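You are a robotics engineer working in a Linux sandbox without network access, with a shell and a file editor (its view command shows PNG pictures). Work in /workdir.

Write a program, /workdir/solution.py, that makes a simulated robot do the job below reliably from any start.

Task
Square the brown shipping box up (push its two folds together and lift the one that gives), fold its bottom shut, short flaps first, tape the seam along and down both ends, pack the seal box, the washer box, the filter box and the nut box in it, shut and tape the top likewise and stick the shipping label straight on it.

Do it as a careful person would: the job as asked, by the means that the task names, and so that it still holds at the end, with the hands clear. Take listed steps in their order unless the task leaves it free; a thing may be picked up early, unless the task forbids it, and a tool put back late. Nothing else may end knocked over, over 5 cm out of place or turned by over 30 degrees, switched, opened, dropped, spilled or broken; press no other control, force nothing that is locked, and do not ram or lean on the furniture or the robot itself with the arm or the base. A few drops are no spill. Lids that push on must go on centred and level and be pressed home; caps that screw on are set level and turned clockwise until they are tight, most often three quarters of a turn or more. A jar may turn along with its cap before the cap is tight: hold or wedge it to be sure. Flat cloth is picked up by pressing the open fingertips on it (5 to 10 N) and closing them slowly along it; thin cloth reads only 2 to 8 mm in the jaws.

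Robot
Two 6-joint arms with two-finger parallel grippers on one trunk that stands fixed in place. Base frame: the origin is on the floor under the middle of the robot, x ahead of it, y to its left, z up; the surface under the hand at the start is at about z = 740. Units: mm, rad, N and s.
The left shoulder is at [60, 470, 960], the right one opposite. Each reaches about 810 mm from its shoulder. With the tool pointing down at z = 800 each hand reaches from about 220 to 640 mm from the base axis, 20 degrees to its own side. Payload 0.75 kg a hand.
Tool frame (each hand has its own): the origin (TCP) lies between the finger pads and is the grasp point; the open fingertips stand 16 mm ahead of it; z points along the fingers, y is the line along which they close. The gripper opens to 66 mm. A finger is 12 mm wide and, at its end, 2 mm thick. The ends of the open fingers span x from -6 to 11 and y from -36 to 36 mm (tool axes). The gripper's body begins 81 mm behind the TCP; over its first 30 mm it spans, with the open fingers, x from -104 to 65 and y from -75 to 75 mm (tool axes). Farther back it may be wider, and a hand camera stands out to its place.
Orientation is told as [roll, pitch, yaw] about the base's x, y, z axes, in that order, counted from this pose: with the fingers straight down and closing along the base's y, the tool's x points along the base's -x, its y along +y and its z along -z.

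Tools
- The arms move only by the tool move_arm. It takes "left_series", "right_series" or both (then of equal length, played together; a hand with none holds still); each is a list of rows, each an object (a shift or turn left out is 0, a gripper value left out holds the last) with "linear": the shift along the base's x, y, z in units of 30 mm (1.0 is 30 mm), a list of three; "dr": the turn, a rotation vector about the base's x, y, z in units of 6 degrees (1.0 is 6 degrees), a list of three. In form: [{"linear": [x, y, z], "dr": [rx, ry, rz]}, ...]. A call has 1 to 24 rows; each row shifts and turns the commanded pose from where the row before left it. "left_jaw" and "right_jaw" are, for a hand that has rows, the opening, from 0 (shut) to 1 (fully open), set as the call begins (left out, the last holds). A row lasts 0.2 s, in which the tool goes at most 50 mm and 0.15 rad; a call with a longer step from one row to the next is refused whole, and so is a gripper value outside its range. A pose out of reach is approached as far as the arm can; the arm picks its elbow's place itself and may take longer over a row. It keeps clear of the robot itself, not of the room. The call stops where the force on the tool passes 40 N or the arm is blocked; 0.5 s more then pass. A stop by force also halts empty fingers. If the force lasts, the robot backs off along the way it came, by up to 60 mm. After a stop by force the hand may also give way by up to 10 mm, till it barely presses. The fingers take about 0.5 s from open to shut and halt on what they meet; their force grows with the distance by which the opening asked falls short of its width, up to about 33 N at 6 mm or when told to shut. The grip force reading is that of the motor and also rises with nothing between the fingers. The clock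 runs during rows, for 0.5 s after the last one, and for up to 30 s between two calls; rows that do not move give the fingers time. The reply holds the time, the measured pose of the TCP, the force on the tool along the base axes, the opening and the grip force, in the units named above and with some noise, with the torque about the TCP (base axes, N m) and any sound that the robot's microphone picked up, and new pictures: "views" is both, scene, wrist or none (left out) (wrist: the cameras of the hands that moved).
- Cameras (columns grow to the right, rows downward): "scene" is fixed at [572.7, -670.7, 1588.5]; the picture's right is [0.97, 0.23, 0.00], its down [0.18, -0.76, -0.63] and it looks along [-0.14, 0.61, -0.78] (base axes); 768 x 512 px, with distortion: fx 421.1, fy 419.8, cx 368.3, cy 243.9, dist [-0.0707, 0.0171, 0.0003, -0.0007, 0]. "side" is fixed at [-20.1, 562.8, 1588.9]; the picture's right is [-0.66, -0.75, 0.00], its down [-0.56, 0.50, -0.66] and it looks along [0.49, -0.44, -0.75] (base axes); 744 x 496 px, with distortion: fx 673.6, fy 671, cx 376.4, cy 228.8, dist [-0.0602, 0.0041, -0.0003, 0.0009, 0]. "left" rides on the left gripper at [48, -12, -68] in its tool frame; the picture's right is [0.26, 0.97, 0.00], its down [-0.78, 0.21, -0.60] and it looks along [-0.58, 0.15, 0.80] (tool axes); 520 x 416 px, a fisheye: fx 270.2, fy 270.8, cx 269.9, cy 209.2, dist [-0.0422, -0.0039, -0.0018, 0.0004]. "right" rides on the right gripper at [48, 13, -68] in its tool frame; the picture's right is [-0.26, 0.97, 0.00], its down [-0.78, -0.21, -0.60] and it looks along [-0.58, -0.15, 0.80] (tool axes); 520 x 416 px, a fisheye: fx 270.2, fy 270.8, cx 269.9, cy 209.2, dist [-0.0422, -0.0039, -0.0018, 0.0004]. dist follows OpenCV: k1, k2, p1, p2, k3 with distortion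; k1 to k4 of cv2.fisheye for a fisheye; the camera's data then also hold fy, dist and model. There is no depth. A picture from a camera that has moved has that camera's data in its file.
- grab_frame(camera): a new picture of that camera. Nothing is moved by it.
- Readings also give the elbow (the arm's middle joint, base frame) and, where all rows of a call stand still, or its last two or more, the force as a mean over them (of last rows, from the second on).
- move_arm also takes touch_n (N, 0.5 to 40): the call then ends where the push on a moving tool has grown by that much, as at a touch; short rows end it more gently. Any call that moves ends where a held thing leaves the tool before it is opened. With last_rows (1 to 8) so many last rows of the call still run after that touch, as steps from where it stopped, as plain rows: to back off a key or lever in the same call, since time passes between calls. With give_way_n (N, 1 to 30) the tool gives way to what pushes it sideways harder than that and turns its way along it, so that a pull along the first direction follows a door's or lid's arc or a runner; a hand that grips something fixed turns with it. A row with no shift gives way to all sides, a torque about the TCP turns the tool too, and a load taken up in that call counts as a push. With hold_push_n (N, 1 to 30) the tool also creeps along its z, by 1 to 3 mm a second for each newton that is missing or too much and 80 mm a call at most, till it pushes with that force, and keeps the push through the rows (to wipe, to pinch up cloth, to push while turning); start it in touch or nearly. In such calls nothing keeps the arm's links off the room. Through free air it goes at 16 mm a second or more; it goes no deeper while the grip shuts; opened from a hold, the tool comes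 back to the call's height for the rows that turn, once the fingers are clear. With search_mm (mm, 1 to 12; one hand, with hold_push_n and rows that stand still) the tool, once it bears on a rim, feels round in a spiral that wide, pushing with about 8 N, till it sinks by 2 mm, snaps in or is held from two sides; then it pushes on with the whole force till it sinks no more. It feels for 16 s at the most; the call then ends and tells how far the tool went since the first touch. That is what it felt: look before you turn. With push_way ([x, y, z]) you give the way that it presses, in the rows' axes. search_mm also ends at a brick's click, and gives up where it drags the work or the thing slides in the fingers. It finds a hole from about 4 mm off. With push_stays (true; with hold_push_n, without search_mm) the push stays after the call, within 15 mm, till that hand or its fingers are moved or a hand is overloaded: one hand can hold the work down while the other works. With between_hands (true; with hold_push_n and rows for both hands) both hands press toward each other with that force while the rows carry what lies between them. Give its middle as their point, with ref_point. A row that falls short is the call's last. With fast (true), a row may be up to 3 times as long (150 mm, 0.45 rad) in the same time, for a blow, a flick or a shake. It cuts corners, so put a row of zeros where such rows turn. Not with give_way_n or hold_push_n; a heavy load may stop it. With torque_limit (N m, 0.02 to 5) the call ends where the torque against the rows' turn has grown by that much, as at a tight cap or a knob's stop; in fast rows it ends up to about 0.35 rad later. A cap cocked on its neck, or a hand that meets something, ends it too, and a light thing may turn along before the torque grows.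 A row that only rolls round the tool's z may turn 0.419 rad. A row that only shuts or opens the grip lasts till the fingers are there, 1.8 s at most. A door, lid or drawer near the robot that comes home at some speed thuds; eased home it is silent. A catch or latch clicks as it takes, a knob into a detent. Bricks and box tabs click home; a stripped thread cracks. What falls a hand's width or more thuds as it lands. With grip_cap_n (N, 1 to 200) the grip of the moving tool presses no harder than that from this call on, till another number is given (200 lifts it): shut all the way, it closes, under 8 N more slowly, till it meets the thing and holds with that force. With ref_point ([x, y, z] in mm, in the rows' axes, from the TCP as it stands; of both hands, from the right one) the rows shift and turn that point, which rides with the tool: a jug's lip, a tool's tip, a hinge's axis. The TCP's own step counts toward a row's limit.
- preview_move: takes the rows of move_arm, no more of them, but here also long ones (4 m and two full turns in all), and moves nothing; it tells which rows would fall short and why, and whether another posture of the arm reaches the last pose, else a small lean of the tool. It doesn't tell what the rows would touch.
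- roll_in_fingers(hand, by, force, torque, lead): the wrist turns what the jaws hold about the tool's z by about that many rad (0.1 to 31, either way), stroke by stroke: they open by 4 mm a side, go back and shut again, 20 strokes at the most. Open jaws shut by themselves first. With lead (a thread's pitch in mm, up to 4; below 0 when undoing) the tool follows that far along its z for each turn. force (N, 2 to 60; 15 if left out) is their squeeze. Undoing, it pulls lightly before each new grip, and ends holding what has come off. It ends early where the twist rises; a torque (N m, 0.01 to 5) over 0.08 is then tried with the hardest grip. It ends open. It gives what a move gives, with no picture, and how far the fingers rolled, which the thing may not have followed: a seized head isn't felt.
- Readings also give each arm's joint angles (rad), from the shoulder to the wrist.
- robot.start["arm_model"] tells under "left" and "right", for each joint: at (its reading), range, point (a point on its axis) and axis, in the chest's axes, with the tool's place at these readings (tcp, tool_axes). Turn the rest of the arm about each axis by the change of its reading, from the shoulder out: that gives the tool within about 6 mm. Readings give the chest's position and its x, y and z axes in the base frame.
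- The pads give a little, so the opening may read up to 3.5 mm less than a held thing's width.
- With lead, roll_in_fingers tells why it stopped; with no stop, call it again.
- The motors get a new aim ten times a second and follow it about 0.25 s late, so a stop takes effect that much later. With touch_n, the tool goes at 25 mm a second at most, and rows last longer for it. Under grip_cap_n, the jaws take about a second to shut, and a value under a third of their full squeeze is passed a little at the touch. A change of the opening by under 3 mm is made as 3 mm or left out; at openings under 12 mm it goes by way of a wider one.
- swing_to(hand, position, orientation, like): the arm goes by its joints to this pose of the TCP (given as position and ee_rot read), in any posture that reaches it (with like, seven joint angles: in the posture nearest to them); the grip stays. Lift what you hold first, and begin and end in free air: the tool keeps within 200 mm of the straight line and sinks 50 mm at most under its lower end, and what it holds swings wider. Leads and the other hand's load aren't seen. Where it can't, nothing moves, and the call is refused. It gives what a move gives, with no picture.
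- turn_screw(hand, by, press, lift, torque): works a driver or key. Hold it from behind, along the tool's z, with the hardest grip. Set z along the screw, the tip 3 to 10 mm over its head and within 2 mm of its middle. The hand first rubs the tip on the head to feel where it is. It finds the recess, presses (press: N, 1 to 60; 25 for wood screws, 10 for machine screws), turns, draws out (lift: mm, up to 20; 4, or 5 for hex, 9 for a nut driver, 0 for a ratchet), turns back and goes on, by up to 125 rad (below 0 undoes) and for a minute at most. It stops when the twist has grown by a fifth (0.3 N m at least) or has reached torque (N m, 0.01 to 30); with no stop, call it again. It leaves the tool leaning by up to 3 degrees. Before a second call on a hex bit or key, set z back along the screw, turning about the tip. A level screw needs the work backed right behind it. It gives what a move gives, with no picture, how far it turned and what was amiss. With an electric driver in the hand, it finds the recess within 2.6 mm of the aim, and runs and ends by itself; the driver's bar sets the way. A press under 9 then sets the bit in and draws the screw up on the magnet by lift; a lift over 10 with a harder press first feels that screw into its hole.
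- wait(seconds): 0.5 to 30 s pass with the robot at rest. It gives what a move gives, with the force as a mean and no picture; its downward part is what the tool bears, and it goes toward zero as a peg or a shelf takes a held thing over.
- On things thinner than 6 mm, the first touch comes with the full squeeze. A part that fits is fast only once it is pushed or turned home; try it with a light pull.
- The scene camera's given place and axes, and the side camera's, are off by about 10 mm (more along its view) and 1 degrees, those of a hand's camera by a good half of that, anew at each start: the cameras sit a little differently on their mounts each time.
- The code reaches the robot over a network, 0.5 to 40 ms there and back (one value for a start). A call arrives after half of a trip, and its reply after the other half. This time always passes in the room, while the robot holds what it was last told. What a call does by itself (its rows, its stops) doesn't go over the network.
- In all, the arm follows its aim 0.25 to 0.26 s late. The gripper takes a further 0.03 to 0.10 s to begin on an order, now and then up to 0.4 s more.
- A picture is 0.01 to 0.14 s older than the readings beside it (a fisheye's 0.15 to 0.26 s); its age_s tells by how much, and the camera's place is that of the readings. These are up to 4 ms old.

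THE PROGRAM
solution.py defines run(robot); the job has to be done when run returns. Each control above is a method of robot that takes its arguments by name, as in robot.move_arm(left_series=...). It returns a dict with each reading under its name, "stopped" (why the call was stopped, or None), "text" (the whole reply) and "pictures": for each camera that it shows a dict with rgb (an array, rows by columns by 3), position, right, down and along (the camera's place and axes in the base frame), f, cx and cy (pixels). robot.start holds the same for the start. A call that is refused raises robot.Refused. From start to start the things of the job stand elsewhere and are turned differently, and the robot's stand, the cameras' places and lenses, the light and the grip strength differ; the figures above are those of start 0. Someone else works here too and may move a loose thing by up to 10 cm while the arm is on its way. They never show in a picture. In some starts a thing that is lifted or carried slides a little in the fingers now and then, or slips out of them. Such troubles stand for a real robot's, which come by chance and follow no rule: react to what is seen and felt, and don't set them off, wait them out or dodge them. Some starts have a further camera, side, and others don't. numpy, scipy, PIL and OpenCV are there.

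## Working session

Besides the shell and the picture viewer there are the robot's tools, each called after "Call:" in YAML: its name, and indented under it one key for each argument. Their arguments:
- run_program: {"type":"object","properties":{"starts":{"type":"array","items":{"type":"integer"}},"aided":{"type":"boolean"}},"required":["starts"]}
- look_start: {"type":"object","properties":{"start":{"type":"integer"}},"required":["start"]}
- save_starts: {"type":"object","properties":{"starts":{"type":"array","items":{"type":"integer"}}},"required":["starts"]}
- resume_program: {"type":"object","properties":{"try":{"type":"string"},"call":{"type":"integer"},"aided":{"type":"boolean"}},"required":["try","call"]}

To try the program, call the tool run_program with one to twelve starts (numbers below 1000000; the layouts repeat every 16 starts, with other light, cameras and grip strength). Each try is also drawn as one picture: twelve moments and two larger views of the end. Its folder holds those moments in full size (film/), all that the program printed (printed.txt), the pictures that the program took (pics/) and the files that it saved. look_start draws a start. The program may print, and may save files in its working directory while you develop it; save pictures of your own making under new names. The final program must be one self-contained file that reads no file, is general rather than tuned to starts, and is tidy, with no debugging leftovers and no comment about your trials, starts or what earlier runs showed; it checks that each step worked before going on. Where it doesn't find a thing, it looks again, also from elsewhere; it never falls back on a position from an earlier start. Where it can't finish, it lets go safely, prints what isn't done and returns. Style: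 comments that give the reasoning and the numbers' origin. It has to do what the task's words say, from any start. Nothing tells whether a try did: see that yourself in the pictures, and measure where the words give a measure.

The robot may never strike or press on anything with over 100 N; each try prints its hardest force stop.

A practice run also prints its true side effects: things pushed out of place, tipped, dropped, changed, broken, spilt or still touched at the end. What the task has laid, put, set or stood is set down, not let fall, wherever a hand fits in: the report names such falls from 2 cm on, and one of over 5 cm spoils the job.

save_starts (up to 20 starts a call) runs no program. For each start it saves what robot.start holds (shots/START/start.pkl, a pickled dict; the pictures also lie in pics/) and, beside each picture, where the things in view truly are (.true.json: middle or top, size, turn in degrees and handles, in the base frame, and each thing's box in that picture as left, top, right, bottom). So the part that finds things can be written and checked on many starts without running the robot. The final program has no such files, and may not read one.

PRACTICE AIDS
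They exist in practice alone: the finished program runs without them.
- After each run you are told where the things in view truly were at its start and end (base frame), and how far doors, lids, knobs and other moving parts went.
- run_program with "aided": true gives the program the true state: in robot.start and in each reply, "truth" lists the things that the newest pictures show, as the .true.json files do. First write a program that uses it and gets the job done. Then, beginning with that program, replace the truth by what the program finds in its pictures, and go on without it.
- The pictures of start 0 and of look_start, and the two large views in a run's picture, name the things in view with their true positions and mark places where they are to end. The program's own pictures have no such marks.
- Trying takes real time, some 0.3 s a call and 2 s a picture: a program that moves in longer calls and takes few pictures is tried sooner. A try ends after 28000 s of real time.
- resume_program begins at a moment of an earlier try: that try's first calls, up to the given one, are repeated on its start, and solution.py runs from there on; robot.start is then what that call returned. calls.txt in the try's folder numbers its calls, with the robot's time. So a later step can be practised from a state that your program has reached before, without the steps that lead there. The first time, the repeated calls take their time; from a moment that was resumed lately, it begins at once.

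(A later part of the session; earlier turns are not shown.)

View /workdir/tmp/v.png

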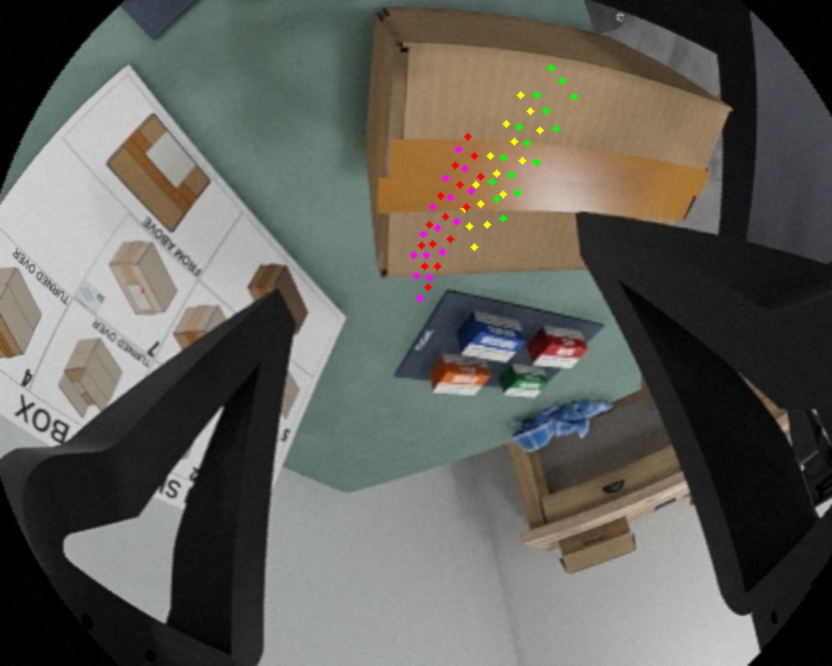

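```bash
cd /workdir && ./build && python3 tmp/unused.py; ./build /workdir/solution.py && cp solution.py tmp/sol_v3.py && diff tmp/sol_v2.py solution.py; ./py -c "
import importlib.util
s=importlib.util.spec_from_file_location('s','/workdir/solution.py'); m=importlib.util.module_from_spec(s); s.loader.exec_module(m); print(m.run)"
```

```text
/workdir/built.py 2194 lines
unused top ['run']
dup []
Pose unused [] []
Camera unused [] []
View unused [] []
Slabs unused [] []
Wire unused [] []
Fit unused [] []
Snag unused [] []
Rig unused [] []
Trouble unused [] []
Box unused [] []
Stroke unused [] []
Sighting unused [] []
Job unused [] []
outline unused {'spacing', 'margin'} missing set() shadows set()
long []
/workdir/solution.py 2194 lines
526a527,532
> def within_reach(hand, pose, spare=20.0):
>     """The pose, drawn in towards the shoulder until the arm has so much reach to spare."""
>     short = max(0, spare - joints_for(hand, pose)[1])
>     return pose.shifted(short * unit(SHOULDER[hand] - pose @ vec(0, 0, -HAND)))
> 
> 
637c643,644
<         """A move through free air with the joints turning evenly, which keeps the wrists from stretching straight."""
---
>         """A move through free air with the joints turning evenly, which keeps the wrists from stretching straight.
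>         On the way to a pose at its full stretch the arm stalls far short of it, so such poses are drawn in."""
641c648
<             q = [self.solve(hand, pose) for pose in [self.aim[hand]] + way]
---
>             q = [self.solve(hand, self.aim[hand])] + [self.solve(hand, within_reach(hand, pose)) for pose in way]
770,775d776
< def within_reach(hand, pose, spare=20.0):
<     """The pose, drawn in towards the shoulder until the arm has so much reach to spare."""
<     short = max(0, spare - joints_for(hand, pose)[1])
<     return pose.shifted(short * unit(SHOULDER[hand] - pose @ vec(0, 0, -HAND)))
< 
< 
780c781
<     return within_reach(hand, Pose(np.asarray(target, float) - distance * ray - R @ MOUNT[hand].p, R))
---
>     return Pose(np.asarray(target, float) - distance * ray - R @ MOUNT[hand].p, R)
1947,1948c1948,1954
<             rig.reach(left=grip.shifted(25 * Z), within=1.5)
<             rig.reach(left=grip, step=8)
---
>             # Coming in along the fingers keeps the lower fingertip of a leaning hand off the item's edge.
>             rig.reach(left=grip @ Pose(-25 * Z), within=1.5)
>             rig.move(left=grip, step=8)
>             # The tips go 13 mm under the item's top, so a hand that stays 10 mm higher rests on it.
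>             if rig.pose('left').p[2] > grip.p[2] + 10:
>                 break
>             rig.reach(left=grip)
<function run at 0x7f688ecbca40>
```

Call:
run_program:
  starts: [408,402,513,515,518,519,520,521,525,514,526,517]

```text
start 408: the program ran to its end; ended at 1136 s after 821 calls; force stops 0; side effects: none; picture: runs/109_start408/film.png
truly, at the start (base frame, mm): brown shipping box middle [499.0, 9.0, 742.0], turned -95.0 degrees; seal box middle [633.0, 361.0, 764.0], turned 133.0 degrees; brown shipping box inside top [455.0, 12.0, 818.0], turned -95.0 degrees; washer box middle [557.0, 296.0, 766.0], turned 128.0 degrees; filter box middle [548.0, 460.0, 763.0], turned 130.0 degrees; nut box middle [472.0, 394.0, 765.0], turned 134.0 degrees; shipping label middle [543.0, -457.0, 821.0], turned -87.0 degrees; order board middle [556.0, 374.0, 743.0], turned 41.0 degrees; brown shipping box back bottom flap middle [398.0, -133.0, 751.0], turned to 0.0 degrees (shut 90.0, open 0.0); brown shipping box right bottom flap middle [399.0, -169.0, 744.0], turned to -0.0 degrees (shut 90.0, open 0.0); brown shipping box front bottom flap middle [411.0, 16.0, 742.0], turned to 0.0 degrees (shut 90.0, open 0.0); brown shipping box left bottom flap middle [417.0, 51.0, 748.0], turned to 0.0 degrees (shut 90.0, open 0.0); brown shipping box back wall middle [487.0, -141.0, 751.0], turned to 178.0 degrees (shut 90.0, open 0.0); brown shipping box right wall middle [484.0, -176.0, 744.0], turned to 2.0 degrees (shut 90.0, open 0.0); brown shipping box left wall middle [502.0, 44.0, 748.0], turned to 2.0 degrees (shut 90.0, open 0.0); brown shipping box back top flap middle [575.0, -148.0, 751.0], turned to 0.0 degrees (shut 90.0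, open 0.0)
truly, at the end (base frame, mm): brown shipping box middle [385.0, -108.0, 792.0], turned 152.0 degrees; seal box middle [429.0, -79.0, 764.0], turned 63.0 degrees; brown shipping box inside top [421.0, -40.0, 748.0], turned 152.0 degrees; washer box middle [437.0, -1.0, 767.0], turned 153.0 degrees; filter box middle [375.0, -48.0, 764.0], turned 62.0 degrees; nut box middle [415.0, -64.0, 800.0], turned 63.0 degrees; shipping label middle [405.0, -64.0, 845.0], turned -116.0 degrees; red tape gun middle [496.0, -325.0, 775.0], turned 4.0 degrees; tape gun board middle [504.0, -394.0, 743.0], turned -87.0 degrees; label feeder middle [569.0, -456.0, 783.0], turned -87.0 degrees; brown shipping box front top flap middle [403.0, -74.0, 843.0], turned to 90.3 degrees (shut 90.0, open 0.0); order board middle [556.0, 374.0, 743.0], turned 41.0 degrees; brown shipping box left top flap middle [484.0, -74.0, 838.0], turned to 91.3 degrees (shut 90.0, open 0.0)
truly, parts that move: brown shipping box back bottom flap turns from 90 (shut) to 0 (open) degrees: 0 at the start, -3.5 to 90.3 on the way, 90 at the end; brown shipping box right bottom flap turns from 90 (shut) to 0 (open) degrees: -0 at the start, -0 to 150 on the way, 89.7 at the end; brown shipping box front bottom flap turns from 90 (shut) to 0 (open) degrees: 0 at the start, -4 to 90.3 on the way, 90 at the end; brown shipping box left bottom flap turns from 90 (shut) to 0 (open) degrees: 0 at the start, -0.1 to 148.3 on the way, 89.7 at the end; brown shipping box back wall turns from 90 (shut) to 0 (open) degrees: 178 at the start, 45 to 178 on the way, 91.5 at the end; brown shipping box right wall turns from 90 (shut) to 0 (open) degrees: 2 at the start, 2 to 135 on the way, 88.5 at the end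; brown shipping box left wall turns from 90 (shut) to 0 (open) degrees: 2 at the start, 2 to 135 on the way, 88.5 at the end; brown shipping box back top flap turns from 90 (shut) to 0 (open) degrees: 0 at the start, -89.9 to 90.3 on the way, 90.2 at the end
Done after 27 s: find the box and the tape gun.
Done after 157 s: square the box up.
Done after 182 s: stand it bottom up.
Done after 277 s: fold the bottom shut.
Done after 531 s: tape the bottom.
Done after 602 s: turn the box over.
Done after 780 s: pack the four small boxes.
Done after 905 s: fold the top shut.
Done after 1029 s: tape the top.
Done after 1130 s: stick the label on.

start 402: the program ran to its end; ended at 1187 s after 841 calls; force stops 0; side effects: none; picture: runs/109_start402/film.png
truly, at the start (base frame, mm): brown shipping box middle [431.0, -61.0, 742.0], turned -94.0 degrees; seal box middle [535.0, 318.0, 764.0], turned -86.0 degrees; brown shipping box inside top [387.0, -59.0, 818.0], turned -94.0 degrees; washer box middle [635.0, 322.0, 766.0], turned -91.0 degrees; filter box middle [539.0, 188.0, 763.0], turned -89.0 degrees; nut box middle [639.0, 192.0, 765.0], turned -85.0 degrees; shipping label middle [487.0, -555.0, 821.0], turned -87.0 degrees; wiping cloth middle [474.0, 590.0, 766.0], its own corners [[575.0, 555.0, 742.0], [476.0, 585.0, 741.0], [346.0, 660.0, 741.0], [471.0, 551.0, 781.0]], 17% lying open; brown shipping box front bottom flap middle [343.0, -56.0, 742.0], turned to 0.0 degrees (shut 90.0, open 0.0); brown shipping box back bottom flap middle [333.0, -205.0, 751.0], turned to 0.0 degrees (shut 90.0, open 0.0); brown shipping box left bottom flap middle [349.0, -21.0, 748.0], turned to 0.0 degrees (shut 90.0, open 0.0); brown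 shipping box back wall middle [421.0, -211.0, 751.0], turned to 178.0 degrees (shut 90.0, open 0.0); brown shipping box left wall middle [433.0, -26.0, 748.0], turned to 2.0 degrees (shut 90.0, open 0.0); brown shipping box left top flap middle [518.0, -32.0, 748.0], turned to 0.0 degrees (shut 90.0, open 0.0); brown shipping box front top flap middle [520.0, -67.0, 742.0], turned to 0.0 degrees (shut 90.0, open 0.0); brown shipping box back top flap middle [510.0, -217.0, 751.0], turned to 0.0 degrees (shut 90.0, open 0.0)
truly, at the end (base frame, mm): brown shipping box middle [362.0, -85.0, 792.0], turned 150.0 degrees; seal box middle [404.0, -58.0, 764.0], turned -119.0 degrees; brown shipping box inside top [401.0, -18.0, 748.0], turned 150.0 degrees; washer box middle [421.0, 16.0, 767.0], turned -28.0 degrees; filter box middle [354.0, -27.0, 764.0], turned -119.0 degrees; nut box middle [392.0, -44.0, 800.0], turned -119.0 degrees; shipping label middle [387.0, -44.0, 845.0], turned -118.0 degrees; red tape gun middle [444.0, -418.0, 775.0], turned 2.0 degrees; tape gun board middle [449.0, -492.0, 743.0], turned -87.0 degrees; label feeder middle [513.0, -553.0, 783.0], turned -87.0 degrees; wiping cloth middle [474.0, 590.0, 766.0], its own corners [[575.0, 555.0, 742.0], [476.0, 585.0, 741.0], [346.0, 660.0, 741.0], [471.0, 551.0, 781.0]], 17% lying open; brown shipping box front top flap middle [381.0, -52.0, 843.0], turned to 90.3 degrees (shut 90.0, open 0.0)
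truly, parts that move: brown shipping box front bottom flap turns from 90 (shut) to 0 (open) degrees: 0 at the start, -2.4 to 90.3 on the way, 90 at the end; brown shipping box back bottom flap turns from 90 (shut) to 0 (open) degrees: 0 at the start, -2.8 to 90.3 on the way, 90 at the end; brown shipping box left bottom flap turns from 90 (shut) to 0 (open) degrees: 0 at the start, -0.4 to 148.9 on the way, 89.7 at the end; brown shipping box back wall turns from 90 (shut) to 0 (open) degrees: 178 at the start, 45 to 178 on the way, 91.2 at the end; brown shipping box left wall turns from 90 (shut) to 0 (open) degrees: 2 at the start, 2 to 135 on the way, 88.8 at the end; brown shipping box left top flap turns from 90 (shut) to 0 (open) degrees: 0 at the start, 0 to 152.9 on the way, 91.5 at the end; brown shipping box front top flap turns from 90 (shut) to 0 (open) degrees: 0 at the start, -94.7 to 90.4 on the way, 90.3 at the end; brown shipping box back top flap turns from 90 (shut) to 0 (open) degrees: 0 at the start, -91.2 to 90.4 on the way, 90.2 at the end
Done after 29 s: find the box and the tape gun.
Done after 159 s: square the box up.
Done after 187 s: stand it bottom up.
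Done after 279 s: fold the bottom shut.
Done after 410 s: tape the bottom.
Done after 482 s: turn the box over.
Done after 679 s: pack the four small boxes.
Done after 804 s: fold the top shut.
Done after 1070 s: tape the top.
Done after 1181 s: stick the label on.

start 513: the program ran to its end; ended at 1053 s after 775 calls; force stops 0; side effects: none; picture: runs/109_start513/film.png
truly, at the start (base frame, mm): brown shipping box middle [388.0, 7.0, 742.0], turned -77.0 degrees; seal box middle [445.0, 306.0, 764.0], turned -10.0 degrees; brown shipping box inside top [344.0, -3.0, 818.0], turned -77.0 degrees; washer box middle [465.0, 404.0, 766.0], turned -15.0 degrees; filter box middle [572.0, 279.0, 763.0], turned -13.0 degrees; nut box middle [593.0, 377.0, 765.0], turned -9.0 degrees; shipping label middle [464.0, -464.0, 821.0], turned -89.0 degrees; brown shipping box front bottom flap middle [301.0, -14.0, 742.0], turned to 0.0 degrees (shut 90.0, open 0.0); brown shipping box left bottom flap middle [297.0, 21.0, 748.0], turned to 0.0 degrees (shut 90.0, open 0.0); brown shipping box back bottom flap middle [336.0, -159.0, 751.0], turned to 0.0 degrees (shut 90.0, open 0.0); brown shipping box left wall middle [380.0, 41.0, 748.0], turned to 2.0 degrees (shut 90.0, open 0.0); brown shipping box back wall middle [422.0, -139.0, 751.0], turned to 178.0 degrees (shut 90.0, open 0.0); brown shipping box right bottom flap middle [348.0, -193.0, 744.0], turned to -0.0 degrees (shut 90.0, open 0.0); brown shipping box right wall middle [430.0, -173.0, 744.0], turned to 2.0 degrees (shut 90.0, open 0.0); brown shipping box front top flap middle [474.0, 27.0, 742.0], turned to 0.0 degrees (shut 90.0, open 0.0); brown shipping box left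 top flap middle [462.0, 61.0, 748.0], turned to 0.0 degrees (shut 90.0, open 0.0)
truly, at the end (base frame, mm): brown shipping box middle [356.0, -64.0, 792.0], turned 150.0 degrees; brown shipping box inside top [395.0, 2.0, 748.0], turned 150.0 degrees; washer box middle [412.0, 39.0, 767.0], turned -29.0 degrees; filter box middle [346.0, -10.0, 764.0], turned -120.0 degrees; nut box middle [384.0, -25.0, 800.0], turned -119.0 degrees; shipping label middle [380.0, -26.0, 845.0], turned -119.0 degrees; red tape gun middle [423.0, -331.0, 775.0], turned 2.0 degrees; label feeder middle [490.0, -463.0, 783.0], turned -89.0 degrees; tape gun board middle [428.0, -400.0, 743.0], turned -89.0 degrees; order board middle [514.0, 343.0, 743.0], turned -102.0 degrees; brown shipping box right top flap middle [330.0, 41.0, 839.0], turned to 90.0 degrees (shut 90.0, open 0.0)
truly, parts that move: brown shipping box front bottom flap turns from 90 (shut) to 0 (open) degrees: 0 at the start, -3.6 to 90.3 on the way, 90 at the end; brown shipping box left bottom flap turns from 90 (shut) to 0 (open) degrees: 0 at the start, -0.1 to 148.9 on the way, 89.7 at the end; brown shipping box back bottom flap turns from 90 (shut) to 0 (open) degrees: 0 at the start, -3 to 90.3 on the way, 90 at the end; brown shipping box left wall turns from 90 (shut) to 0 (open) degrees: 2 at the start, 2 to 135 on the way, 88.5 at the end; brown shipping box back wall turns from 90 (shut) to 0 (open) degrees: 178 at the start, 45 to 178 on the way, 91.5 at the end; brown shipping box right bottom flap turns from 90 (shut) to 0 (open) degrees: -0 at the start, -0 to 150.1 on the way, 89.7 at the end; brown shipping box right wall turns from 90 (shut) to 0 (open) degrees: 2 at the start, 2 to 135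 on the way, 88.5 at the end; brown shipping box front top flap turns from 90 (shut) to 0 (open) degrees: 0 at the start, -91.2 to 90.4 on the way, 90.3 at the end
Done after 30 s: find the box and the tape gun.
Done after 161 s: square the box up.
Done after 189 s: stand it bottom up.
Done after 299 s: fold the bottom shut.
Done after 424 s: tape the bottom.
Done after 493 s: turn the box over.
Done after 689 s: pack the four small boxes.
Done after 810 s: fold the top shut.
Done after 936 s: tape the top.
Done after 1048 s: stick the label on.

start 515: the program ran to its end; ended at 1185 s after 849 calls; force stops 0; side effects: none; picture: runs/109_start515/film.png
truly, at the start (base frame, mm): brown shipping box middle [445.0, 50.0, 742.0], turned -110.0 degrees; seal box middle [622.0, 430.0, 764.0], turned 164.0 degrees; brown shipping box inside top [403.0, 65.0, 818.0], turned -110.0 degrees; washer box middle [592.0, 334.0, 766.0], turned 159.0 degrees; filter box middle [499.0, 470.0, 763.0], turned 161.0 degrees; nut box middle [468.0, 375.0, 765.0], turned 165.0 degrees; shipping label middle [482.0, -448.0, 821.0], turned -96.0 degrees; brown shipping box back bottom flap middle [311.0, -61.0, 751.0], turned to 0.0 degrees (shut 90.0, open 0.0); brown shipping box back wall middle [395.0, -91.0, 751.0], turned to 178.0 degrees (shut 90.0, open 0.0); brown shipping box right bottom flap middle [303.0, -95.0, 744.0], turned to -0.0 degrees (shut 90.0, open 0.0); brown shipping box back top flap middle [478.0, -121.0, 751.0], turned to 0.0 degrees (shut 90.0, open 0.0); brown shipping box front bottom flap middle [361.0, 80.0, 742.0], turned to 0.0 degrees (shut 90.0, open 0.0); brown shipping box left bottom flap middle [377.0, 112.0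, 748.0], turned to 0.0 degrees (shut 90.0, open 0.0); brown shipping box left wall middle [457.0, 83.0, 748.0], turned to 2.0 degrees (shut 90.0, open 0.0); brown shipping box front top flap middle [529.0, 21.0, 742.0], turned to 0.0 degrees (shut 90.0, open 0.0); brown shipping box left top flap middle [537.0, 55.0, 748.0], turned to 0.0 degrees (shut 90.0, open 0.0)
truly, at the end (base frame, mm): brown shipping box middle [371.0, -70.0, 792.0], turned 153.0 degrees; seal box middle [411.0, -37.0, 764.0], turned 63.0 degrees; brown shipping box inside top [406.0, -2.0, 748.0], turned 153.0 degrees; washer box middle [423.0, 34.0, 767.0], turned 155.0 degrees; filter box middle [356.0, -16.0, 764.0], turned 63.0 degrees; nut box middle [396.0, -30.0, 800.0], turned 64.0 degrees; shipping label middle [393.0, -25.0, 845.0], turned -115.0 degrees; red tape gun middle [457.0, -310.0, 775.0], turned -5.0 degrees; label feeder middle [508.0, -451.0, 783.0], turned -96.0 degrees; tape gun board middle [454.0, -380.0, 743.0], turned -96.0 degrees; order board middle [550.0, 400.0, 743.0], turned 72.0 degrees
truly, parts that move: brown shipping box back bottom flap turns from 90 (shut) to 0 (open) degrees: 0 at the start, -3.4 to 90.3 on the way, 90 at the end; brown shipping box back wall turns from 90 (shut) to 0 (open) degrees: 178 at the start, 45 to 178 on the way, 91.5 at the end; brown shipping box right bottom flap turns from 90 (shut) to 0 (open) degrees: -0 at the start, -0 to 150.3 on the way, 89.7 at the end; brown shipping box back top flap turns from 90 (shut) to 0 (open) degrees: 0 at the start, -87 to 90.3 on the way, 90.2 at the end; brown shipping box front bottom flap turns from 90 (shut) to 0 (open) degrees: 0 at the start, -3.1 to 90.3 on the way, 90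 at the end; brown shipping box left bottom flap turns from 90 (shut) to 0 (open) degrees: 0 at the start, 0 to 148.7 on the way, 89.7 at the end; brown shipping box left wall turns from 90 (shut) to 0 (open) degrees: 2 at the start, 2 to 96.1 on the way, 88.5 at the end; brown shipping box front top flap turns from 90 (shut) to 0 (open) degrees: 0 at the start, -89.8 to 90.4 on the way, 90.3 at the end
Done after 28 s: find the box and the tape gun.
Done after 168 s: square the box up.
Done after 196 s: stand it bottom up.
Done after 305 s: fold the bottom shut.
Done after 429 s: tape the bottom.
Done after 500 s: turn the box over.
Done after 695 s: pack the four small boxes.
Done after 819 s: fold the top shut.
Done after 1072 s: tape the top.
Done after 1180 s: stick the label on.

start 518: the program ran to its end; ended at 1054 s after 763 calls; force stops 0; side effects: none; picture: runs/109_start518/film.png
truly, at the start (base frame, mm): brown shipping box middle [422.0, 221.0, 742.0], turned -107.0 degrees; seal box middle [540.0, 553.0, 764.0], turned -175.0 degrees; brown shipping box inside top [379.0, 234.0, 818.0], turned -107.0 degrees; washer box middle [544.0, 453.0, 766.0], turned 180.0 degrees; filter box middle [410.0, 546.0, 763.0], turned -178.0 degrees; nut box middle [414.0, 447.0, 765.0], turned -174.0 degrees; shipping label middle [475.0, -368.0, 821.0], turned -90.0 degrees; brown shipping box back wall middle [377.0, 78.0, 751.0], turned to 178.0 degrees (shut 90.0, open 0.0); brown shipping box right bottom flap middle [286.0, 69.0, 744.0], turned to -0.0 degrees (shut 90.0, open 0.0); brown shipping box back bottom flap middle [292.0, 104.0, 751.0], turned to 0.0 degrees (shut 90.0, open 0.0); brown shipping box back top flap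 middle [462.0, 52.0, 751.0], turned to 0.0 degrees (shut 90.0, open 0.0); brown shipping box front bottom flap middle [337.0, 247.0, 742.0], turned to 0.0 degrees (shut 90.0, open 0.0); brown shipping box front top flap middle [506.0, 195.0, 742.0], turned to 0.0 degrees (shut 90.0, open 0.0); brown shipping box left wall middle [432.0, 255.0, 748.0], turned to 2.0 degrees (shut 90.0, open 0.0); brown shipping box left bottom flap middle [351.0, 280.0, 748.0], turned to 0.0 degrees (shut 90.0, open 0.0); brown shipping box left top flap middle [513.0, 230.0, 748.0], turned to 0.0 degrees (shut 90.0, open 0.0)
truly, at the end (base frame, mm): brown shipping box middle [361.0, -40.0, 792.0], turned 150.0 degrees; seal box middle [398.0, -12.0, 764.0], turned 61.0 degrees; washer box middle [421.0, 63.0, 765.0], turned 152.0 degrees; filter box middle [343.0, 17.0, 764.0], turned 60.0 degrees; nut box middle [386.0, 4.0, 801.0], turned 63.0 degrees; shipping label middle [383.0, 4.0, 845.0], turned -116.0 degrees; label feeder middle [501.0, -368.0, 783.0], turned -90.0 degrees; tape gun board middle [440.0, -303.0, 743.0], turned -90.0 degrees; red tape gun middle [437.0, -231.0, 775.0], turned -1.0 degrees; order board middle [482.0, 500.0, 743.0], turned 93.0 degrees; brown shipping box right top flap middle [334.0, 65.0, 839.0], turned to 90.0 degrees (shut 90.0, open 0.0); brown shipping box back top flap middle [415.0, 62.0, 843.0], turned to 90.2 degrees (shut 90.0, open 0.0); brown shipping box right wall middle [301.0, 83.0, 792.0], turned to 88.4 degrees (shut 90.0, open 0.0); brown shipping box back wall middle [434.0, 95.0, 792.0], turned to 91.6 degrees (shut 90.0, open 0.0)
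truly, parts that move: brown shipping box back wall turns from 90 (shut) to 0 (open) degrees: 178 at the start, 45 to 178 on the way, 91.6 at the end; brown shipping box right bottom flap turns from 90 (shut) to 0 (open) degrees: -0 at the start, -0 to 150.2 on the way, 89.7 at the end; brown shipping box back bottom flap turns from 90 (shut) to 0 (open) degrees: 0 at the start, -3.5 to 90.3 on the way, 90 at the end; brown shipping box back top flap turns from 90 (shut) to 0 (open) degrees: 0 at the start, -88 to 90.4 on the way, 90.2 at the end; brown shipping box front bottom flap turns from 90 (shut) to 0 (open) degrees: 0 at the start, -4.2 to 90.3 on the way, 90 at the end; brown shipping box front top flap turns from 90 (shut) to 0 (open) degrees: 0 at the start, -88 to 90.4 on the way, 90.3 at the end; brown shipping box left wall turns from 90 (shut) to 0 (open) degrees: 2 at the start, 2 to 99.1 on the way, 88.4 at the end; brown shipping box left bottom flap turns from 90 (shut) to 0 (open) degrees: 0 at the start, -1.1 to 148.8 on the way, 89.7 at the end
Done after 28 s: find the box and the tape gun.
Done after 158 s: square the box up.
Done after 186 s: stand it bottom up.
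Done after 294 s: fold the bottom shut.
Done after 419 s: tape the bottom.
Done after 490 s: turn the box over.
Done after 692 s: pack the four small boxes.
Done after 815 s: fold the top shut.
Done after 941 s: tape the top.
Done after 1049 s: stick the label on.

start 519: the program ran to its end; ended at 1107 s after 801 calls; force stops 0; side effects: none; picture: runs/109_start519/film.png
truly, at the start (base frame, mm): brown shipping box middle [420.0, 195.0, 742.0], turned -105.0 degrees; seal box middle [434.0, 447.0, 764.0], turned 92.0 degrees; brown shipping box inside top [377.0, 206.0, 818.0], turned -105.0 degrees; washer box middle [334.0, 447.0, 766.0], turned 87.0 degrees; filter box middle [434.0, 577.0, 763.0], turned 89.0 degrees; nut box middle [334.0, 577.0, 765.0], turned 93.0 degrees; shipping label middle [459.0, -371.0, 821.0], turned -88.0 degrees; brown shipping box back wall middle [381.0, 50.0, 751.0], turned to 178.0 degrees (shut 90.0, open 0.0); brown shipping box back bottom flap middle [296.0, 73.0, 751.0], turned to 0.0 degrees (shut 90.0, open 0.0); brown shipping box back top flap middle [467.0, 27.0, 751.0], turned to 0.0 degrees (shut 90.0, open 0.0); brown shipping box front bottom flap middle [334.0, 218.0, 742.0], turned to 0.0 degrees (shut 90.0, open 0.0); red tape gun middle [415.0, -237.0, 775.0], turned 2.0 degrees; brown shipping box front top flap middle [506.0, 172.0, 742.0], turned to 0.0 degrees (shut 90.0, open 0.0); brown shipping box left wall middle [429.0, 229.0, 748.0], turned to 2.0 degrees (shut 90.0, open 0.0); brown shipping box left bottom flap middle [347.0, 251.0, 748.0], turned to 0.0 degrees (shut 90.0, open 0.0); order board middle [384.0, 507.0, 743.0], turned 0.0 degrees
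truly, at the end (base frame, mm): brown shipping box middle [365.0, -32.0, 792.0], turned 151.0 degrees; seal box middle [405.0, -3.0, 764.0], turned 62.0 degrees; brown shipping box inside top [403.0, 35.0, 748.0], turned 151.0 degrees; washer box middle [422.0, 69.0, 767.0], turned 153.0 degrees; filter box middle [348.0, 29.0, 764.0], turned -121.0 degrees; nut box middle [386.0, 10.0, 801.0], turned -117.0 degrees; shipping label middle [385.0, 12.0, 845.0], turned -116.0 degrees; label feeder middle [485.0, -370.0, 783.0], turned -88.0 degrees; tape gun board middle [422.0, -307.0, 743.0], turned -88.0 degrees; red tape gun middle [416.0, -237.0, 775.0], turned 0.0 degrees; order board middle [384.0, 507.0, 743.0], turned 0.0 degrees; brown shipping box right top flap middle [337.0, 73.0, 839.0], turned to 90.0 degrees (shut 90.0, open 0.0); brown shipping box back top flap middle [418.0, 71.0, 843.0], turned to 90.2 degrees (shut 90.0, open 0.0); brown shipping box right wall middle [304.0, 91.0, 792.0], turned to 88.5 degrees (shut 90.0, open 0.0)
truly, parts that move: brown shipping box back wall turns from 90 (shut) to 0 (open) degrees: 178 at the start, 45 to 178 on the way, 91.5 at the end; brown shipping box back bottom flap turns from 90 (shut) to 0 (open) degrees: 0 at the start, -2.5 to 90.3 on the way, 90 at the end; brown shipping box back top flap turns from 90 (shut) to 0 (open) degrees: 0 at the start, -90.7 to 90.4 on the way, 90.2 at the end; brown shipping box front bottom flap turns from 90 (shut) to 0 (open) degrees: 0 at the start, -4.1 to 90.3 on the way, 90 at the end; brown shipping box front top flap turns from 90 (shut) to 0 (open) degrees: 0 at the start, -91.9 to 90.4 on the way, 90.3 at the end; brown shipping box left wall turns from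 90 (shut) to 0 (open) degrees: 2 at the start, 2 to 98 on the way, 88.5 at the end; brown shipping box left bottom flap turns from 90 (shut) to 0 (open) degrees: 0 at the start, -0.2 to 149 on the way, 89.7 at the end; brown shipping box left top flap turns from 90 (shut) to 0 (open) degrees: 0 at the start, 0 to 152.8 on the way, 91.6 at the end
Done after 28 s: find the box and the tape gun.
Done after 157 s: square the box up.
Done after 186 s: stand it bottom up.
Done after 296 s: fold the bottom shut.
Done after 423 s: tape the bottom.
Done after 496 s: turn the box over.
Snag: stopped in row 4 (left hand): the held thing left the tool; the commanded pose is now the measured one.
Done after 745 s: pack the four small boxes.
Done after 865 s: fold the top shut.
Done after 989 s: tape the top.
Done after 1102 s: stick the label on.

start 520: the program ran to its end; ended at 1030 s after 749 calls; force stops 0; side effects: none; picture: runs/109_start520/film.png
truly, at the start (base frame, mm): brown shipping box middle [499.0, 9.0, 742.0], turned -95.0 degrees; seal box middle [633.0, 361.0, 764.0], turned 133.0 degrees; brown shipping box inside top [455.0, 12.0, 818.0], turned -95.0 degrees; washer box middle [557.0, 296.0, 766.0], turned 128.0 degrees; filter box middle [548.0, 460.0, 763.0], turned 130.0 degrees; nut box middle [472.0, 394.0, 765.0], turned 134.0 degrees; shipping label middle [543.0, -457.0, 821.0], turned -87.0 degrees; brown shipping box back bottom flap middle [398.0, -133.0, 751.0], turned to 0.0 degrees (shut 90.0, open 0.0); brown shipping box right bottom flap middle [399.0, -169.0, 744.0], turned to -0.0 degrees (shut 90.0, open 0.0); brown shipping box back wall middle [487.0, -141.0, 751.0], turned to 178.0 degrees (shut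 90.0, open 0.0); brown shipping box front bottom flap middle [411.0, 16.0, 742.0], turned to 0.0 degrees (shut 90.0, open 0.0); brown shipping box right wall middle [484.0, -176.0, 744.0], turned to 2.0 degrees (shut 90.0, open 0.0); brown shipping box left bottom flap middle [417.0, 51.0, 748.0], turned to 0.0 degrees (shut 90.0, open 0.0); brown shipping box left wall middle [502.0, 44.0, 748.0], turned to 2.0 degrees (shut 90.0, open 0.0); brown shipping box back top flap middle [575.0, -148.0, 751.0], turned to 0.0 degrees (shut 90.0, open 0.0); red tape gun middle [496.0, -324.0, 775.0], turned 3.0 degrees
truly, at the end (base frame, mm): brown shipping box middle [383.0, -107.0, 792.0], turned 156.0 degrees; seal box middle [423.0, -78.0, 764.0], turned 67.0 degrees; brown shipping box inside top [414.0, -37.0, 748.0], turned 156.0 degrees; washer box middle [432.0, -1.0, 765.0], turned 156.0 degrees; filter box middle [369.0, -49.0, 764.0], turned 66.0 degrees; nut box middle [407.0, -63.0, 800.0], turned 67.0 degrees; shipping label middle [402.0, -62.0, 845.0], turned -112.0 degrees; red tape gun middle [492.0, -329.0, 775.0], turned 4.0 degrees; tape gun board middle [504.0, -394.0, 743.0], turned -87.0 degrees; label feeder middle [569.0, -456.0, 783.0], turned -87.0 degrees; brown shipping box front top flap middle [399.0, -72.0, 843.0], turned to 90.3 degrees (shut 90.0, open 0.0); order board middle [556.0, 374.0, 743.0], turned 41.0 degrees
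truly, parts that move: brown shipping box back bottom flap turns from 90 (shut) to 0 (open) degrees: 0 at the start, -3.2 to 90.3 on the way, 90 at the end; brown shipping box right bottom flap turns from 90 (shut) to 0 (open) degrees: -0 at the start, -0 to 150.7 on the way, 89.7 at the end; brown shipping box back wall turns from 90 (shut) to 0 (open) degrees: 178 at the start, 45 to 178 on the way, 91.5 at the end; brown shipping box front bottom flap turns from 90 (shut) to 0 (open) degrees: 0 at the start, -2.8 to 90.3 on the way, 90 at the end; brown shipping box right wall turns from 90 (shut) to 0 (open) degrees: 2 at the start, 2 to 135 on the way, 88.5 at the end; brown shipping box left bottom flap turns from 90 (shut) to 0 (open) degrees: 0 at the start, -0.2 to 148.1 on the way, 89.7 at the end; brown shipping box left wall turns from 90 (shut) to 0 (open) degrees: 2 at the start, 2 to 96 on the way, 88.5 at the end; brown shipping box back top flap turns from 90 (shut) to 0 (open) degrees: 0 at the start, -89.2 to 90.3 on the way, 90.2 at the end
Done after 27 s: find the box and the tape gun.
Done after 152 s: square the box up.
Done after 178 s: stand it bottom up.
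Done after 273 s: fold the bottom shut.
Done after 395 s: tape the bottom.
Done after 465 s: turn the box over.
Snag: the filter box is not in the fingers.
Done after 677 s: pack the four small boxes.
Done after 803 s: fold the top shut.
Done after 924 s: tape the top.
Done after 1024 s: stick the label on.

start 521: the program ran to its end; ended at 1024 s after 738 calls; force stops 0; side effects: none; picture: runs/109_start521/film.png
truly, at the start (base frame, mm): brown shipping box middle [447.0, 26.0, 742.0], turned -81.0 degrees; seal box middle [623.0, 387.0, 764.0], turned -154.0 degrees; brown shipping box inside top [403.0, 19.0, 818.0], turned -81.0 degrees; washer box middle [664.0, 296.0, 766.0], turned -159.0 degrees; filter box middle [504.0, 334.0, 763.0], turned -157.0 degrees; nut box middle [545.0, 242.0, 765.0], turned -153.0 degrees; shipping label middle [488.0, -503.0, 821.0], turned -93.0 degrees; brown shipping box back bottom flap middle [382.0, -136.0, 751.0], turned to 0.0 degrees (shut 90.0, open 0.0); brown shipping box front bottom flap middle [359.0, 12.0, 742.0], turned to 0.0 degrees (shut 90.0, open 0.0); brown shipping box left bottom flap middle [357.0, 47.0, 748.0], turned to 0.0 degrees (shut 90.0, open 0.0); brown shipping box right bottom flap middle [392.0, -170.0, 744.0], turned to -0.0 degrees (shut 90.0, open 0.0); brown shipping box back wall middle [470.0, -122.0, 751.0], turned to 178.0 degrees (shut 90.0, open 0.0); brown shipping box left wall middle [441.0, 61.0, 748.0], turned to 2.0 degrees (shut 90.0, open 0.0); brown shipping box right wall middle [476.0, -157.0, 744.0], turned to 2.0 degrees (shut 90.0, open 0.0); brown shipping box back top flap middle [558.0, -108.0, 751.0], turned to 0.0 degrees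 (shut 90.0, open 0.0); brown shipping box left top flap middle [525.0, 74.0, 748.0], turned to 0.0 degrees (shut 90.0, open 0.0)
truly, at the end (base frame, mm): brown shipping box middle [371.0, -77.0, 792.0], turned 149.0 degrees; seal box middle [415.0, -54.0, 764.0], turned 59.0 degrees; brown shipping box inside top [411.0, -12.0, 748.0], turned 149.0 degrees; washer box middle [430.0, 23.0, 767.0], turned 150.0 degrees; filter box middle [361.0, -20.0, 765.0], turned 58.0 degrees; nut box middle [402.0, -37.0, 799.0], turned 60.0 degrees; shipping label middle [399.0, -38.0, 845.0], turned -119.0 degrees; red tape gun middle [454.0, -366.0, 775.0], turned -3.0 degrees; tape gun board middle [456.0, -436.0, 743.0], turned -93.0 degrees; label feeder middle [514.0, -505.0, 783.0], turned -93.0 degrees; wiping cloth middle [474.0, 640.0, 766.0], its own corners [[575.0, 605.0, 742.0], [476.0, 635.0, 741.0], [346.0, 710.0, 741.0], [471.0, 601.0, 781.0]], 17% lying open; brown shipping box front top flap middle [391.0, -45.0, 843.0], turned to 90.3 degrees (shut 90.0, open 0.0)
truly, parts that move: brown shipping box back bottom flap turns from 90 (shut) to 0 (open) degrees: 0 at the start, -3.3 to 90.3 on the way, 90 at the end; brown shipping box front bottom flap turns from 90 (shut) to 0 (open) degrees: 0 at the start, -3.5 to 90.3 on the way, 90 at the end; brown shipping box left bottom flap turns from 90 (shut) to 0 (open) degrees: 0 at the start, 0 to 149 on the way, 89.7 at the end; brown shipping box right bottom flap turns from 90 (shut) to 0 (open) degrees: -0 at the start, -0.1 to 149.8 on the way, 89.7 at the end; brown shipping box back wall turns from 90 (shut) to 0 (open) degrees: 178 at the start, 45 to 178 on the way, 91.5 at the end; brown shipping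 box left wall turns from 90 (shut) to 0 (open) degrees: 2 at the start, 2 to 96.5 on the way, 88.5 at the end; brown shipping box right wall turns from 90 (shut) to 0 (open) degrees: 2 at the start, 2 to 135 on the way, 88.5 at the end; brown shipping box back top flap turns from 90 (shut) to 0 (open) degrees: 0 at the start, -90.3 to 90.3 on the way, 90.2 at the end
Done after 28 s: find the box and the tape gun.
Done after 155 s: square the box up.
Done after 182 s: stand it bottom up.
Done after 277 s: fold the bottom shut.
Done after 398 s: tape the bottom.
Done after 468 s: turn the box over.
Done after 665 s: pack the four small boxes.
Done after 787 s: fold the top shut.
Done after 913 s: tape the top.
Done after 1019 s: stick the label on.

start 525: the program ran to its end; ended at 539 s after 365 calls; force stops 0; side effects: none; picture: runs/109_start525/film.png
truly, at the start (base frame, mm): brown shipping box middle [473.0, 56.0, 742.0], turned -108.0 degrees; seal box middle [405.0, 257.0, 764.0], turned 10.0 degrees; brown shipping box inside top [430.0, 70.0, 818.0], turned -108.0 degrees; washer box middle [391.0, 356.0, 766.0], turned 5.0 degrees; filter box middle [534.0, 276.0, 763.0], turned 7.0 degrees; nut box middle [520.0, 375.0, 765.0], turned 11.0 degrees; shipping label middle [503.0, -499.0, 821.0], turned -86.0 degrees; order board middle [458.0, 315.0, 743.0], turned -82.0 degrees; brown shipping box back bottom flap middle [342.0, -59.0, 751.0], turned to 0.0 degrees (shut 90.0, open 0.0); wiping cloth middle [474.0, 640.0, 766.0], its own corners [[575.0, 605.0, 742.0], [476.0, 635.0, 741.0], [346.0, 710.0, 741.0], [471.0, 601.0, 781.0]], 17% lying open; brown shipping box right bottom flap middle [335.0, -94.0, 744.0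], turned to -0.0 degrees (shut 90.0, open 0.0); brown shipping box back wall middle [426.0, -87.0, 751.0], turned to 178.0 degrees (shut 90.0, open 0.0); brown shipping box right wall middle [415.0, -120.0, 744.0], turned to 2.0 degrees (shut 90.0, open 0.0); brown shipping box front bottom flap middle [388.0, 83.0, 742.0], turned to 0.0 degrees (shut 90.0, open 0.0); brown shipping box left bottom flap middle [403.0, 116.0, 748.0], turned to 0.0 degrees (shut 90.0, open 0.0); brown shipping box left wall middle [483.0, 89.0, 748.0], turned to 2.0 degrees (shut 90.0, open 0.0)
truly, at the end (base frame, mm): brown shipping box middle [342.0, -83.0, 792.0], turned 153.0 degrees; seal box middle [407.0, 256.0, 764.0], turned 10.0 degrees; brown shipping box inside top [376.0, -14.0, 748.0], turned 153.0 degrees; washer box middle [391.0, 356.0, 766.0], turned 5.0 degrees; filter box middle [534.0, 276.0, 763.0], turned 7.0 degrees; nut box middle [520.0, 375.0, 765.0], turned 11.0 degrees; shipping label middle [503.0, -498.0, 821.0], turned -86.0 degrees; red tape gun middle [456.0, -365.0, 775.0], turned 3.0 degrees; brown shipping box front top flap middle [329.0, -109.0, 868.0], turned to -48.7 degrees (shut 90.0, open 0.0); tape gun board middle [464.0, -436.0, 743.0], turned -86.0 degrees; order board middle [458.0, 315.0, 743.0], turned -82.0 degrees; label feeder middle [529.0, -497.0, 783.0], turned -86.0 degrees; brown shipping box back top flap middle [418.0, 83.0, 868.0], turned to -49.2 degrees (shut 90.0, open 0.0); brown shipping box right top flap middle [273.0, 37.0, 877.0], turned to 0.0 degrees (shut 90.0, open 0.0); brown shipping box left top flap middle [473.0, -63.0, 877.0], turned to 0.3 degrees (shut 90.0, open 0.0); wiping cloth middle [474.0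, 640.0, 766.0], its own corners [[575.0, 605.0, 742.0], [476.0, 635.0, 741.0], [346.0, 710.0, 741.0], [471.0, 601.0, 781.0]], 17% lying open
truly, parts that move: brown shipping box back bottom flap turns from 90 (shut) to 0 (open) degrees: 0 at the start, -3.5 to 90.3 on the way, 89.9 at the end; brown shipping box right bottom flap turns from 90 (shut) to 0 (open) degrees: -0 at the start, -0 to 149.9 on the way, 89.8 at the end; brown shipping box back wall turns from 90 (shut) to 0 (open) degrees: 178 at the start, 45 to 178 on the way, 92.4 at the end; brown shipping box right wall turns from 90 (shut) to 0 (open) degrees: 2 at the start, 2 to 135 on the way, 87.6 at the end; brown shipping box front bottom flap turns from 90 (shut) to 0 (open) degrees: 0 at the start, -4 to 90.3 on the way, 90.1 at the end; brown shipping box left bottom flap turns from 90 (shut) to 0 (open) degrees: 0 at the start, 0 to 148.7 on the way, 89.8 at the end; brown shipping box left wall turns from 90 (shut) to 0 (open) degrees: 2 at the start, 2 to 98.2 on the way, 87.6 at the end; brown shipping box right top flap turns from 90 (shut) to 0 (open) degrees: -0 at the start, -0 to -0 on the way, 0 at the end
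Done after 28 s: find the box and the tape gun.
Done after 152 s: square the box up.
Done after 179 s: stand it bottom up.
Done after 288 s: fold the bottom shut.
Done after 412 s: tape the bottom.
Done after 483 s: turn the box over.
Stopped: the box was not found. Not done: pack the four small boxes; fold the top shut; tape the top; stick the label on.

start 514: the program ran to its end; ended at 1037 s after 743 calls; force stops 0; side effects: none; picture: runs/109_start514/film.png
truly, at the start (base frame, mm): brown shipping box middle [431.0, -61.0, 742.0], turned -94.0 degrees; seal box middle [535.0, 318.0, 764.0], turned -86.0 degrees; brown shipping box inside top [387.0, -59.0, 818.0], turned -94.0 degrees; washer box middle [635.0, 322.0, 766.0], turned -91.0 degrees; filter box middle [539.0, 188.0, 763.0], turned -89.0 degrees; nut box middle [639.0, 192.0, 765.0], turned -85.0 degrees; shipping label middle [487.0, -555.0, 821.0], turned -87.0 degrees; brown shipping box back bottom flap middle [333.0, -205.0, 751.0], turned to 0.0 degrees (shut 90.0, open 0.0); brown shipping box back wall middle [421.0, -211.0, 751.0], turned to 178.0 degrees (shut 90.0, open 0.0); brown shipping box front bottom flap middle [343.0, -56.0, 742.0], turned to 0.0 degrees (shut 90.0, open 0.0); brown shipping box left bottom flap middle [349.0, -21.0, 748.0], turned to 0.0 degrees (shut 90.0, open 0.0); brown shipping box left wall middle [433.0, -26.0, 748.0], turned to 2.0 degrees (shut 90.0, open 0.0); wiping cloth middle [474.0, 590.0, 766.0], its own corners [[575.0, 555.0, 742.0], [476.0, 585.0, 741.0], [346.0, 660.0, 741.0], [471.0, 551.0, 781.0]], 17% lying open; brown shipping box back top flap middle [510.0, -217.0, 751.0], turned to 0.0 degrees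 (shut 90.0, open 0.0); brown shipping box front top flap middle [520.0, -67.0, 742.0], turned to 0.0 degrees (shut 90.0, open 0.0); brown shipping box left top flap middle [518.0, -32.0, 748.0], turned to 0.0 degrees (shut 90.0, open 0.0)
truly, at the end (base frame, mm): brown shipping box middle [367.0, -69.0, 792.0], turned 150.0 degrees; seal box middle [407.0, -42.0, 764.0], turned -120.0 degrees; brown shipping box inside top [406.0, -3.0, 748.0], turned 150.0 degrees; washer box middle [427.0, 33.0, 767.0], turned -30.0 degrees; filter box middle [358.0, -11.0, 764.0], turned -119.0 degrees; nut box middle [394.0, -28.0, 800.0], turned -119.0 degrees; shipping label middle [389.0, -29.0, 845.0], turned -118.0 degrees; red tape gun middle [441.0, -427.0, 775.0], turned 4.0 degrees; tape gun board middle [449.0, -492.0, 743.0], turned -87.0 degrees; label feeder middle [513.0, -553.0, 783.0], turned -87.0 degrees; wiping cloth middle [474.0, 590.0, 766.0], its own corners [[575.0, 555.0, 742.0], [476.0, 585.0, 741.0], [346.0, 660.0, 741.0], [471.0, 551.0, 781.0]], 17% lying open
truly, parts that move: brown shipping box back bottom flap turns from 90 (shut) to 0 (open) degrees: 0 at the start, -2.1 to 90.3 on the way, 90 at the end; brown shipping box back wall turns from 90 (shut) to 0 (open) degrees: 178 at the start, 45 to 178 on the way, 91.5 at the end; brown shipping box front bottom flap turns from 90 (shut) to 0 (open) degrees: 0 at the start, -1.9 to 90.3 on the way, 90 at the end; brown shipping box left bottom flap turns from 90 (shut) to 0 (open) degrees: 0 at the start, -0.1 to 148.2 on the way, 89.7 at the end; brown shipping box left wall turns from 90 (shut) to 0 (open) degrees: 2 at the start, 2 to 135 on the way, 88.5 at the end; brown shipping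 box back top flap turns from 90 (shut) to 0 (open) degrees: 0 at the start, -91.9 to 90.4 on the way, 90.2 at the end; brown shipping box front top flap turns from 90 (shut) to 0 (open) degrees: 0 at the start, -92.9 to 90.4 on the way, 90.3 at the end; brown shipping box left top flap turns from 90 (shut) to 0 (open) degrees: 0 at the start, 0 to 153 on the way, 91.6 at the end
Done after 29 s: find the box and the tape gun.
Done after 152 s: square the box up.
Done after 181 s: stand it bottom up.
Done after 273 s: fold the bottom shut.
Done after 399 s: tape the bottom.
Done after 467 s: turn the box over.
Done after 663 s: pack the four small boxes.
Done after 790 s: fold the top shut.
Done after 921 s: tape the top.
Done after 1032 s: stick the label on.

start 526: the program ran to its end; ended at 1052 s after 733 calls; force stops 0; side effects: none; picture: runs/109_start526/film.png
truly, at the start (base frame, mm): brown shipping box middle [410.0, 100.0, 742.0], turned -90.0 degrees; seal box middle [413.0, 472.0, 764.0], turned -116.0 degrees; brown shipping box inside top [365.0, 100.0, 818.0], turned -90.0 degrees; washer box middle [501.0, 424.0, 766.0], turned -121.0 degrees; filter box middle [351.0, 357.0, 763.0], turned -119.0 degrees; nut box middle [439.0, 310.0, 765.0], turned -115.0 degrees; shipping label middle [450.0, -400.0, 821.0], turned -90.0 degrees; brown shipping box back bottom flap middle [321.0, -50.0, 751.0], turned to 0.0 degrees (shut 90.0, open 0.0); brown shipping box front bottom flap middle [321.0, 100.0, 742.0], turned to 0.0 degrees (shut 90.0, open 0.0); brown shipping box right bottom flap middle [325.0, -85.0, 744.0], turned to -0.0 degrees (shut 90.0, open 0.0); brown shipping box left bottom flap middle [325.0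, 135.0, 748.0], turned to 0.0 degrees (shut 90.0, open 0.0); brown shipping box back wall middle [410.0, -50.0, 751.0], turned to 178.0 degrees (shut 90.0, open 0.0); brown shipping box right wall middle [410.0, -85.0, 744.0], turned to 2.0 degrees (shut 90.0, open 0.0); brown shipping box left wall middle [410.0, 135.0, 748.0], turned to 2.0 degrees (shut 90.0, open 0.0); brown shipping box back top flap middle [499.0, -50.0, 751.0], turned to 0.0 degrees (shut 90.0, open 0.0); brown shipping box front top flap middle [499.0, 100.0, 742.0], turned to 0.0 degrees (shut 90.0, open 0.0)
truly, at the end (base frame, mm): brown shipping box middle [366.0, -76.0, 792.0], turned 150.0 degrees; seal box middle [409.0, -53.0, 764.0], turned 61.0 degrees; brown shipping box inside top [404.0, -9.0, 748.0], turned 150.0 degrees; washer box middle [421.0, 27.0, 767.0], turned 152.0 degrees; nut box middle [396.0, -34.0, 799.0], turned 62.0 degrees; shipping label middle [385.0, -29.0, 845.0], turned -117.0 degrees; label feeder middle [476.0, -400.0, 783.0], turned -90.0 degrees; red tape gun middle [415.0, -265.0, 775.0], turned 0.0 degrees; tape gun board middle [415.0, -335.0, 743.0], turned -90.0 degrees; order board middle [434.0, 426.0, 743.0], turned 157.0 degrees
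truly, parts that move: brown shipping box back bottom flap turns from 90 (shut) to 0 (open) degrees: 0 at the start, -2.5 to 90.3 on the way, 90 at the end; brown shipping box front bottom flap turns from 90 (shut) to 0 (open) degrees: 0 at the start, -5.3 to 90.4 on the way, 90 at the end; brown shipping box right bottom flap turns from 90 (shut) to 0 (open) degrees: -0 at the start, -0 to 150.5 on the way, 89.7 at the end; brown shipping box left bottom flap turns from 90 (shut) to 0 (open) degrees: 0 at the start, -2.6 to 148.3 on the way, 89.7 at the end; brown shipping box back wall turns from 90 (shut) to 0 (open) degrees: 178 at the start, 45 to 178 on the way, 92.5 at the end; brown shipping box right wall turns from 90 (shut) to 0 (open) degrees: 2 at the start, 2 to 135 on the way, 87.5 at the end; brown shipping box left wall turns from 90 (shut) to 0 (open) degrees: 2 at the start, 2 to 99.9 on the way, 87.5 at the end; brown shipping box back top flap turns from 90 (shut) to 0 (open) degrees: 0 at the start, -89.4 to 90.3 on the way, 90.2 at the end
Done after 28 s: find the box and the tape gun.
Done after 153 s: square the box up.
Done after 181 s: stand it bottom up.
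Done after 276 s: fold the bottom shut.
Done after 403 s: tape the bottom.
Done after 475 s: turn the box over.
Done after 683 s: pack the four small boxes.
Done after 808 s: fold the top shut.
Done after 937 s: tape the top.
Done after 1047 s: stick the label on.

start 517: the program ran to its end; ended at 1061 s after 775 calls; force stops 0; side effects: none; picture: runs/109_start517/film.png
truly, at the start (base frame, mm): brown shipping box middle [500.0, 33.0, 742.0], turned -88.0 degrees; seal box middle [603.0, 293.0, 764.0], turned 103.0 degrees; brown shipping box inside top [455.0, 32.0, 818.0], turned -88.0 degrees; washer box middle [504.0, 275.0, 766.0], turned 98.0 degrees; filter box middle [578.0, 421.0, 763.0], turned 100.0 degrees; nut box middle [480.0, 403.0, 765.0], turned 104.0 degrees; shipping label middle [486.0, -518.0, 821.0], turned -92.0 degrees; order board middle [542.0, 343.0, 743.0], turned 11.0 degrees; brown shipping box left bottom flap middle [414.0, 66.0, 748.0], turned to 0.0 degrees (shut 90.0, open 0.0); brown shipping box back bottom flap middle [416.0, -119.0, 751.0], turned to 0.0 degrees (shut 90.0, open 0.0); brown shipping box front bottom flap middle [411.0, 30.0, 742.0], turned to 0.0 degrees (shut 90.0, open 0.0); brown shipping box left wall middle [499.0, 69.0, 748.0], turned to 2.0 degrees (shut 90.0, open 0.0); brown shipping box right bottom flap middle [421.0, -154.0, 744.0], turned to -0.0 degrees (shut 90.0, open 0.0); brown shipping box back wall middle [505.0, -116.0, 751.0], turned to 178.0 degrees (shut 90.0, open 0.0); brown shipping box left top flap middle [583.0, 72.0, 748.0], turned to 0.0 degrees (shut 90.0, open 0.0); brown shipping box right wall middle [506.0, -152.0, 744.0], turned to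 2.0 degrees (shut 90.0, open 0.0)
truly, at the end (base frame, mm): brown shipping box middle [367.0, -88.0, 792.0], turned 152.0 degrees; seal box middle [406.0, -62.0, 764.0], turned 59.0 degrees; brown shipping box inside top [403.0, -20.0, 748.0], turned 152.0 degrees; washer box middle [420.0, 16.0, 767.0], turned 153.0 degrees; filter box middle [352.0, -29.0, 765.0], turned 61.0 degrees; nut box middle [395.0, -45.0, 800.0], turned 63.0 degrees; shipping label middle [389.0, -48.0, 845.0], turned -116.0 degrees; red tape gun middle [451.0, -387.0, 775.0], turned -1.0 degrees; tape gun board middle [454.0, -452.0, 743.0], turned -92.0 degrees; label feeder middle [512.0, -519.0, 783.0], turned -92.0 degrees; order board middle [542.0, 343.0, 743.0], turned 11.0 degrees; brown shipping box front top flap middle [385.0, -54.0, 843.0], turned to 90.3 degrees (shut 90.0, open 0.0); wiping cloth middle [474.0, 640.0, 766.0], its own corners [[575.0, 605.0, 742.0], [476.0, 635.0, 741.0], [346.0, 710.0, 741.0], [471.0, 601.0, 781.0]], 17% lying open
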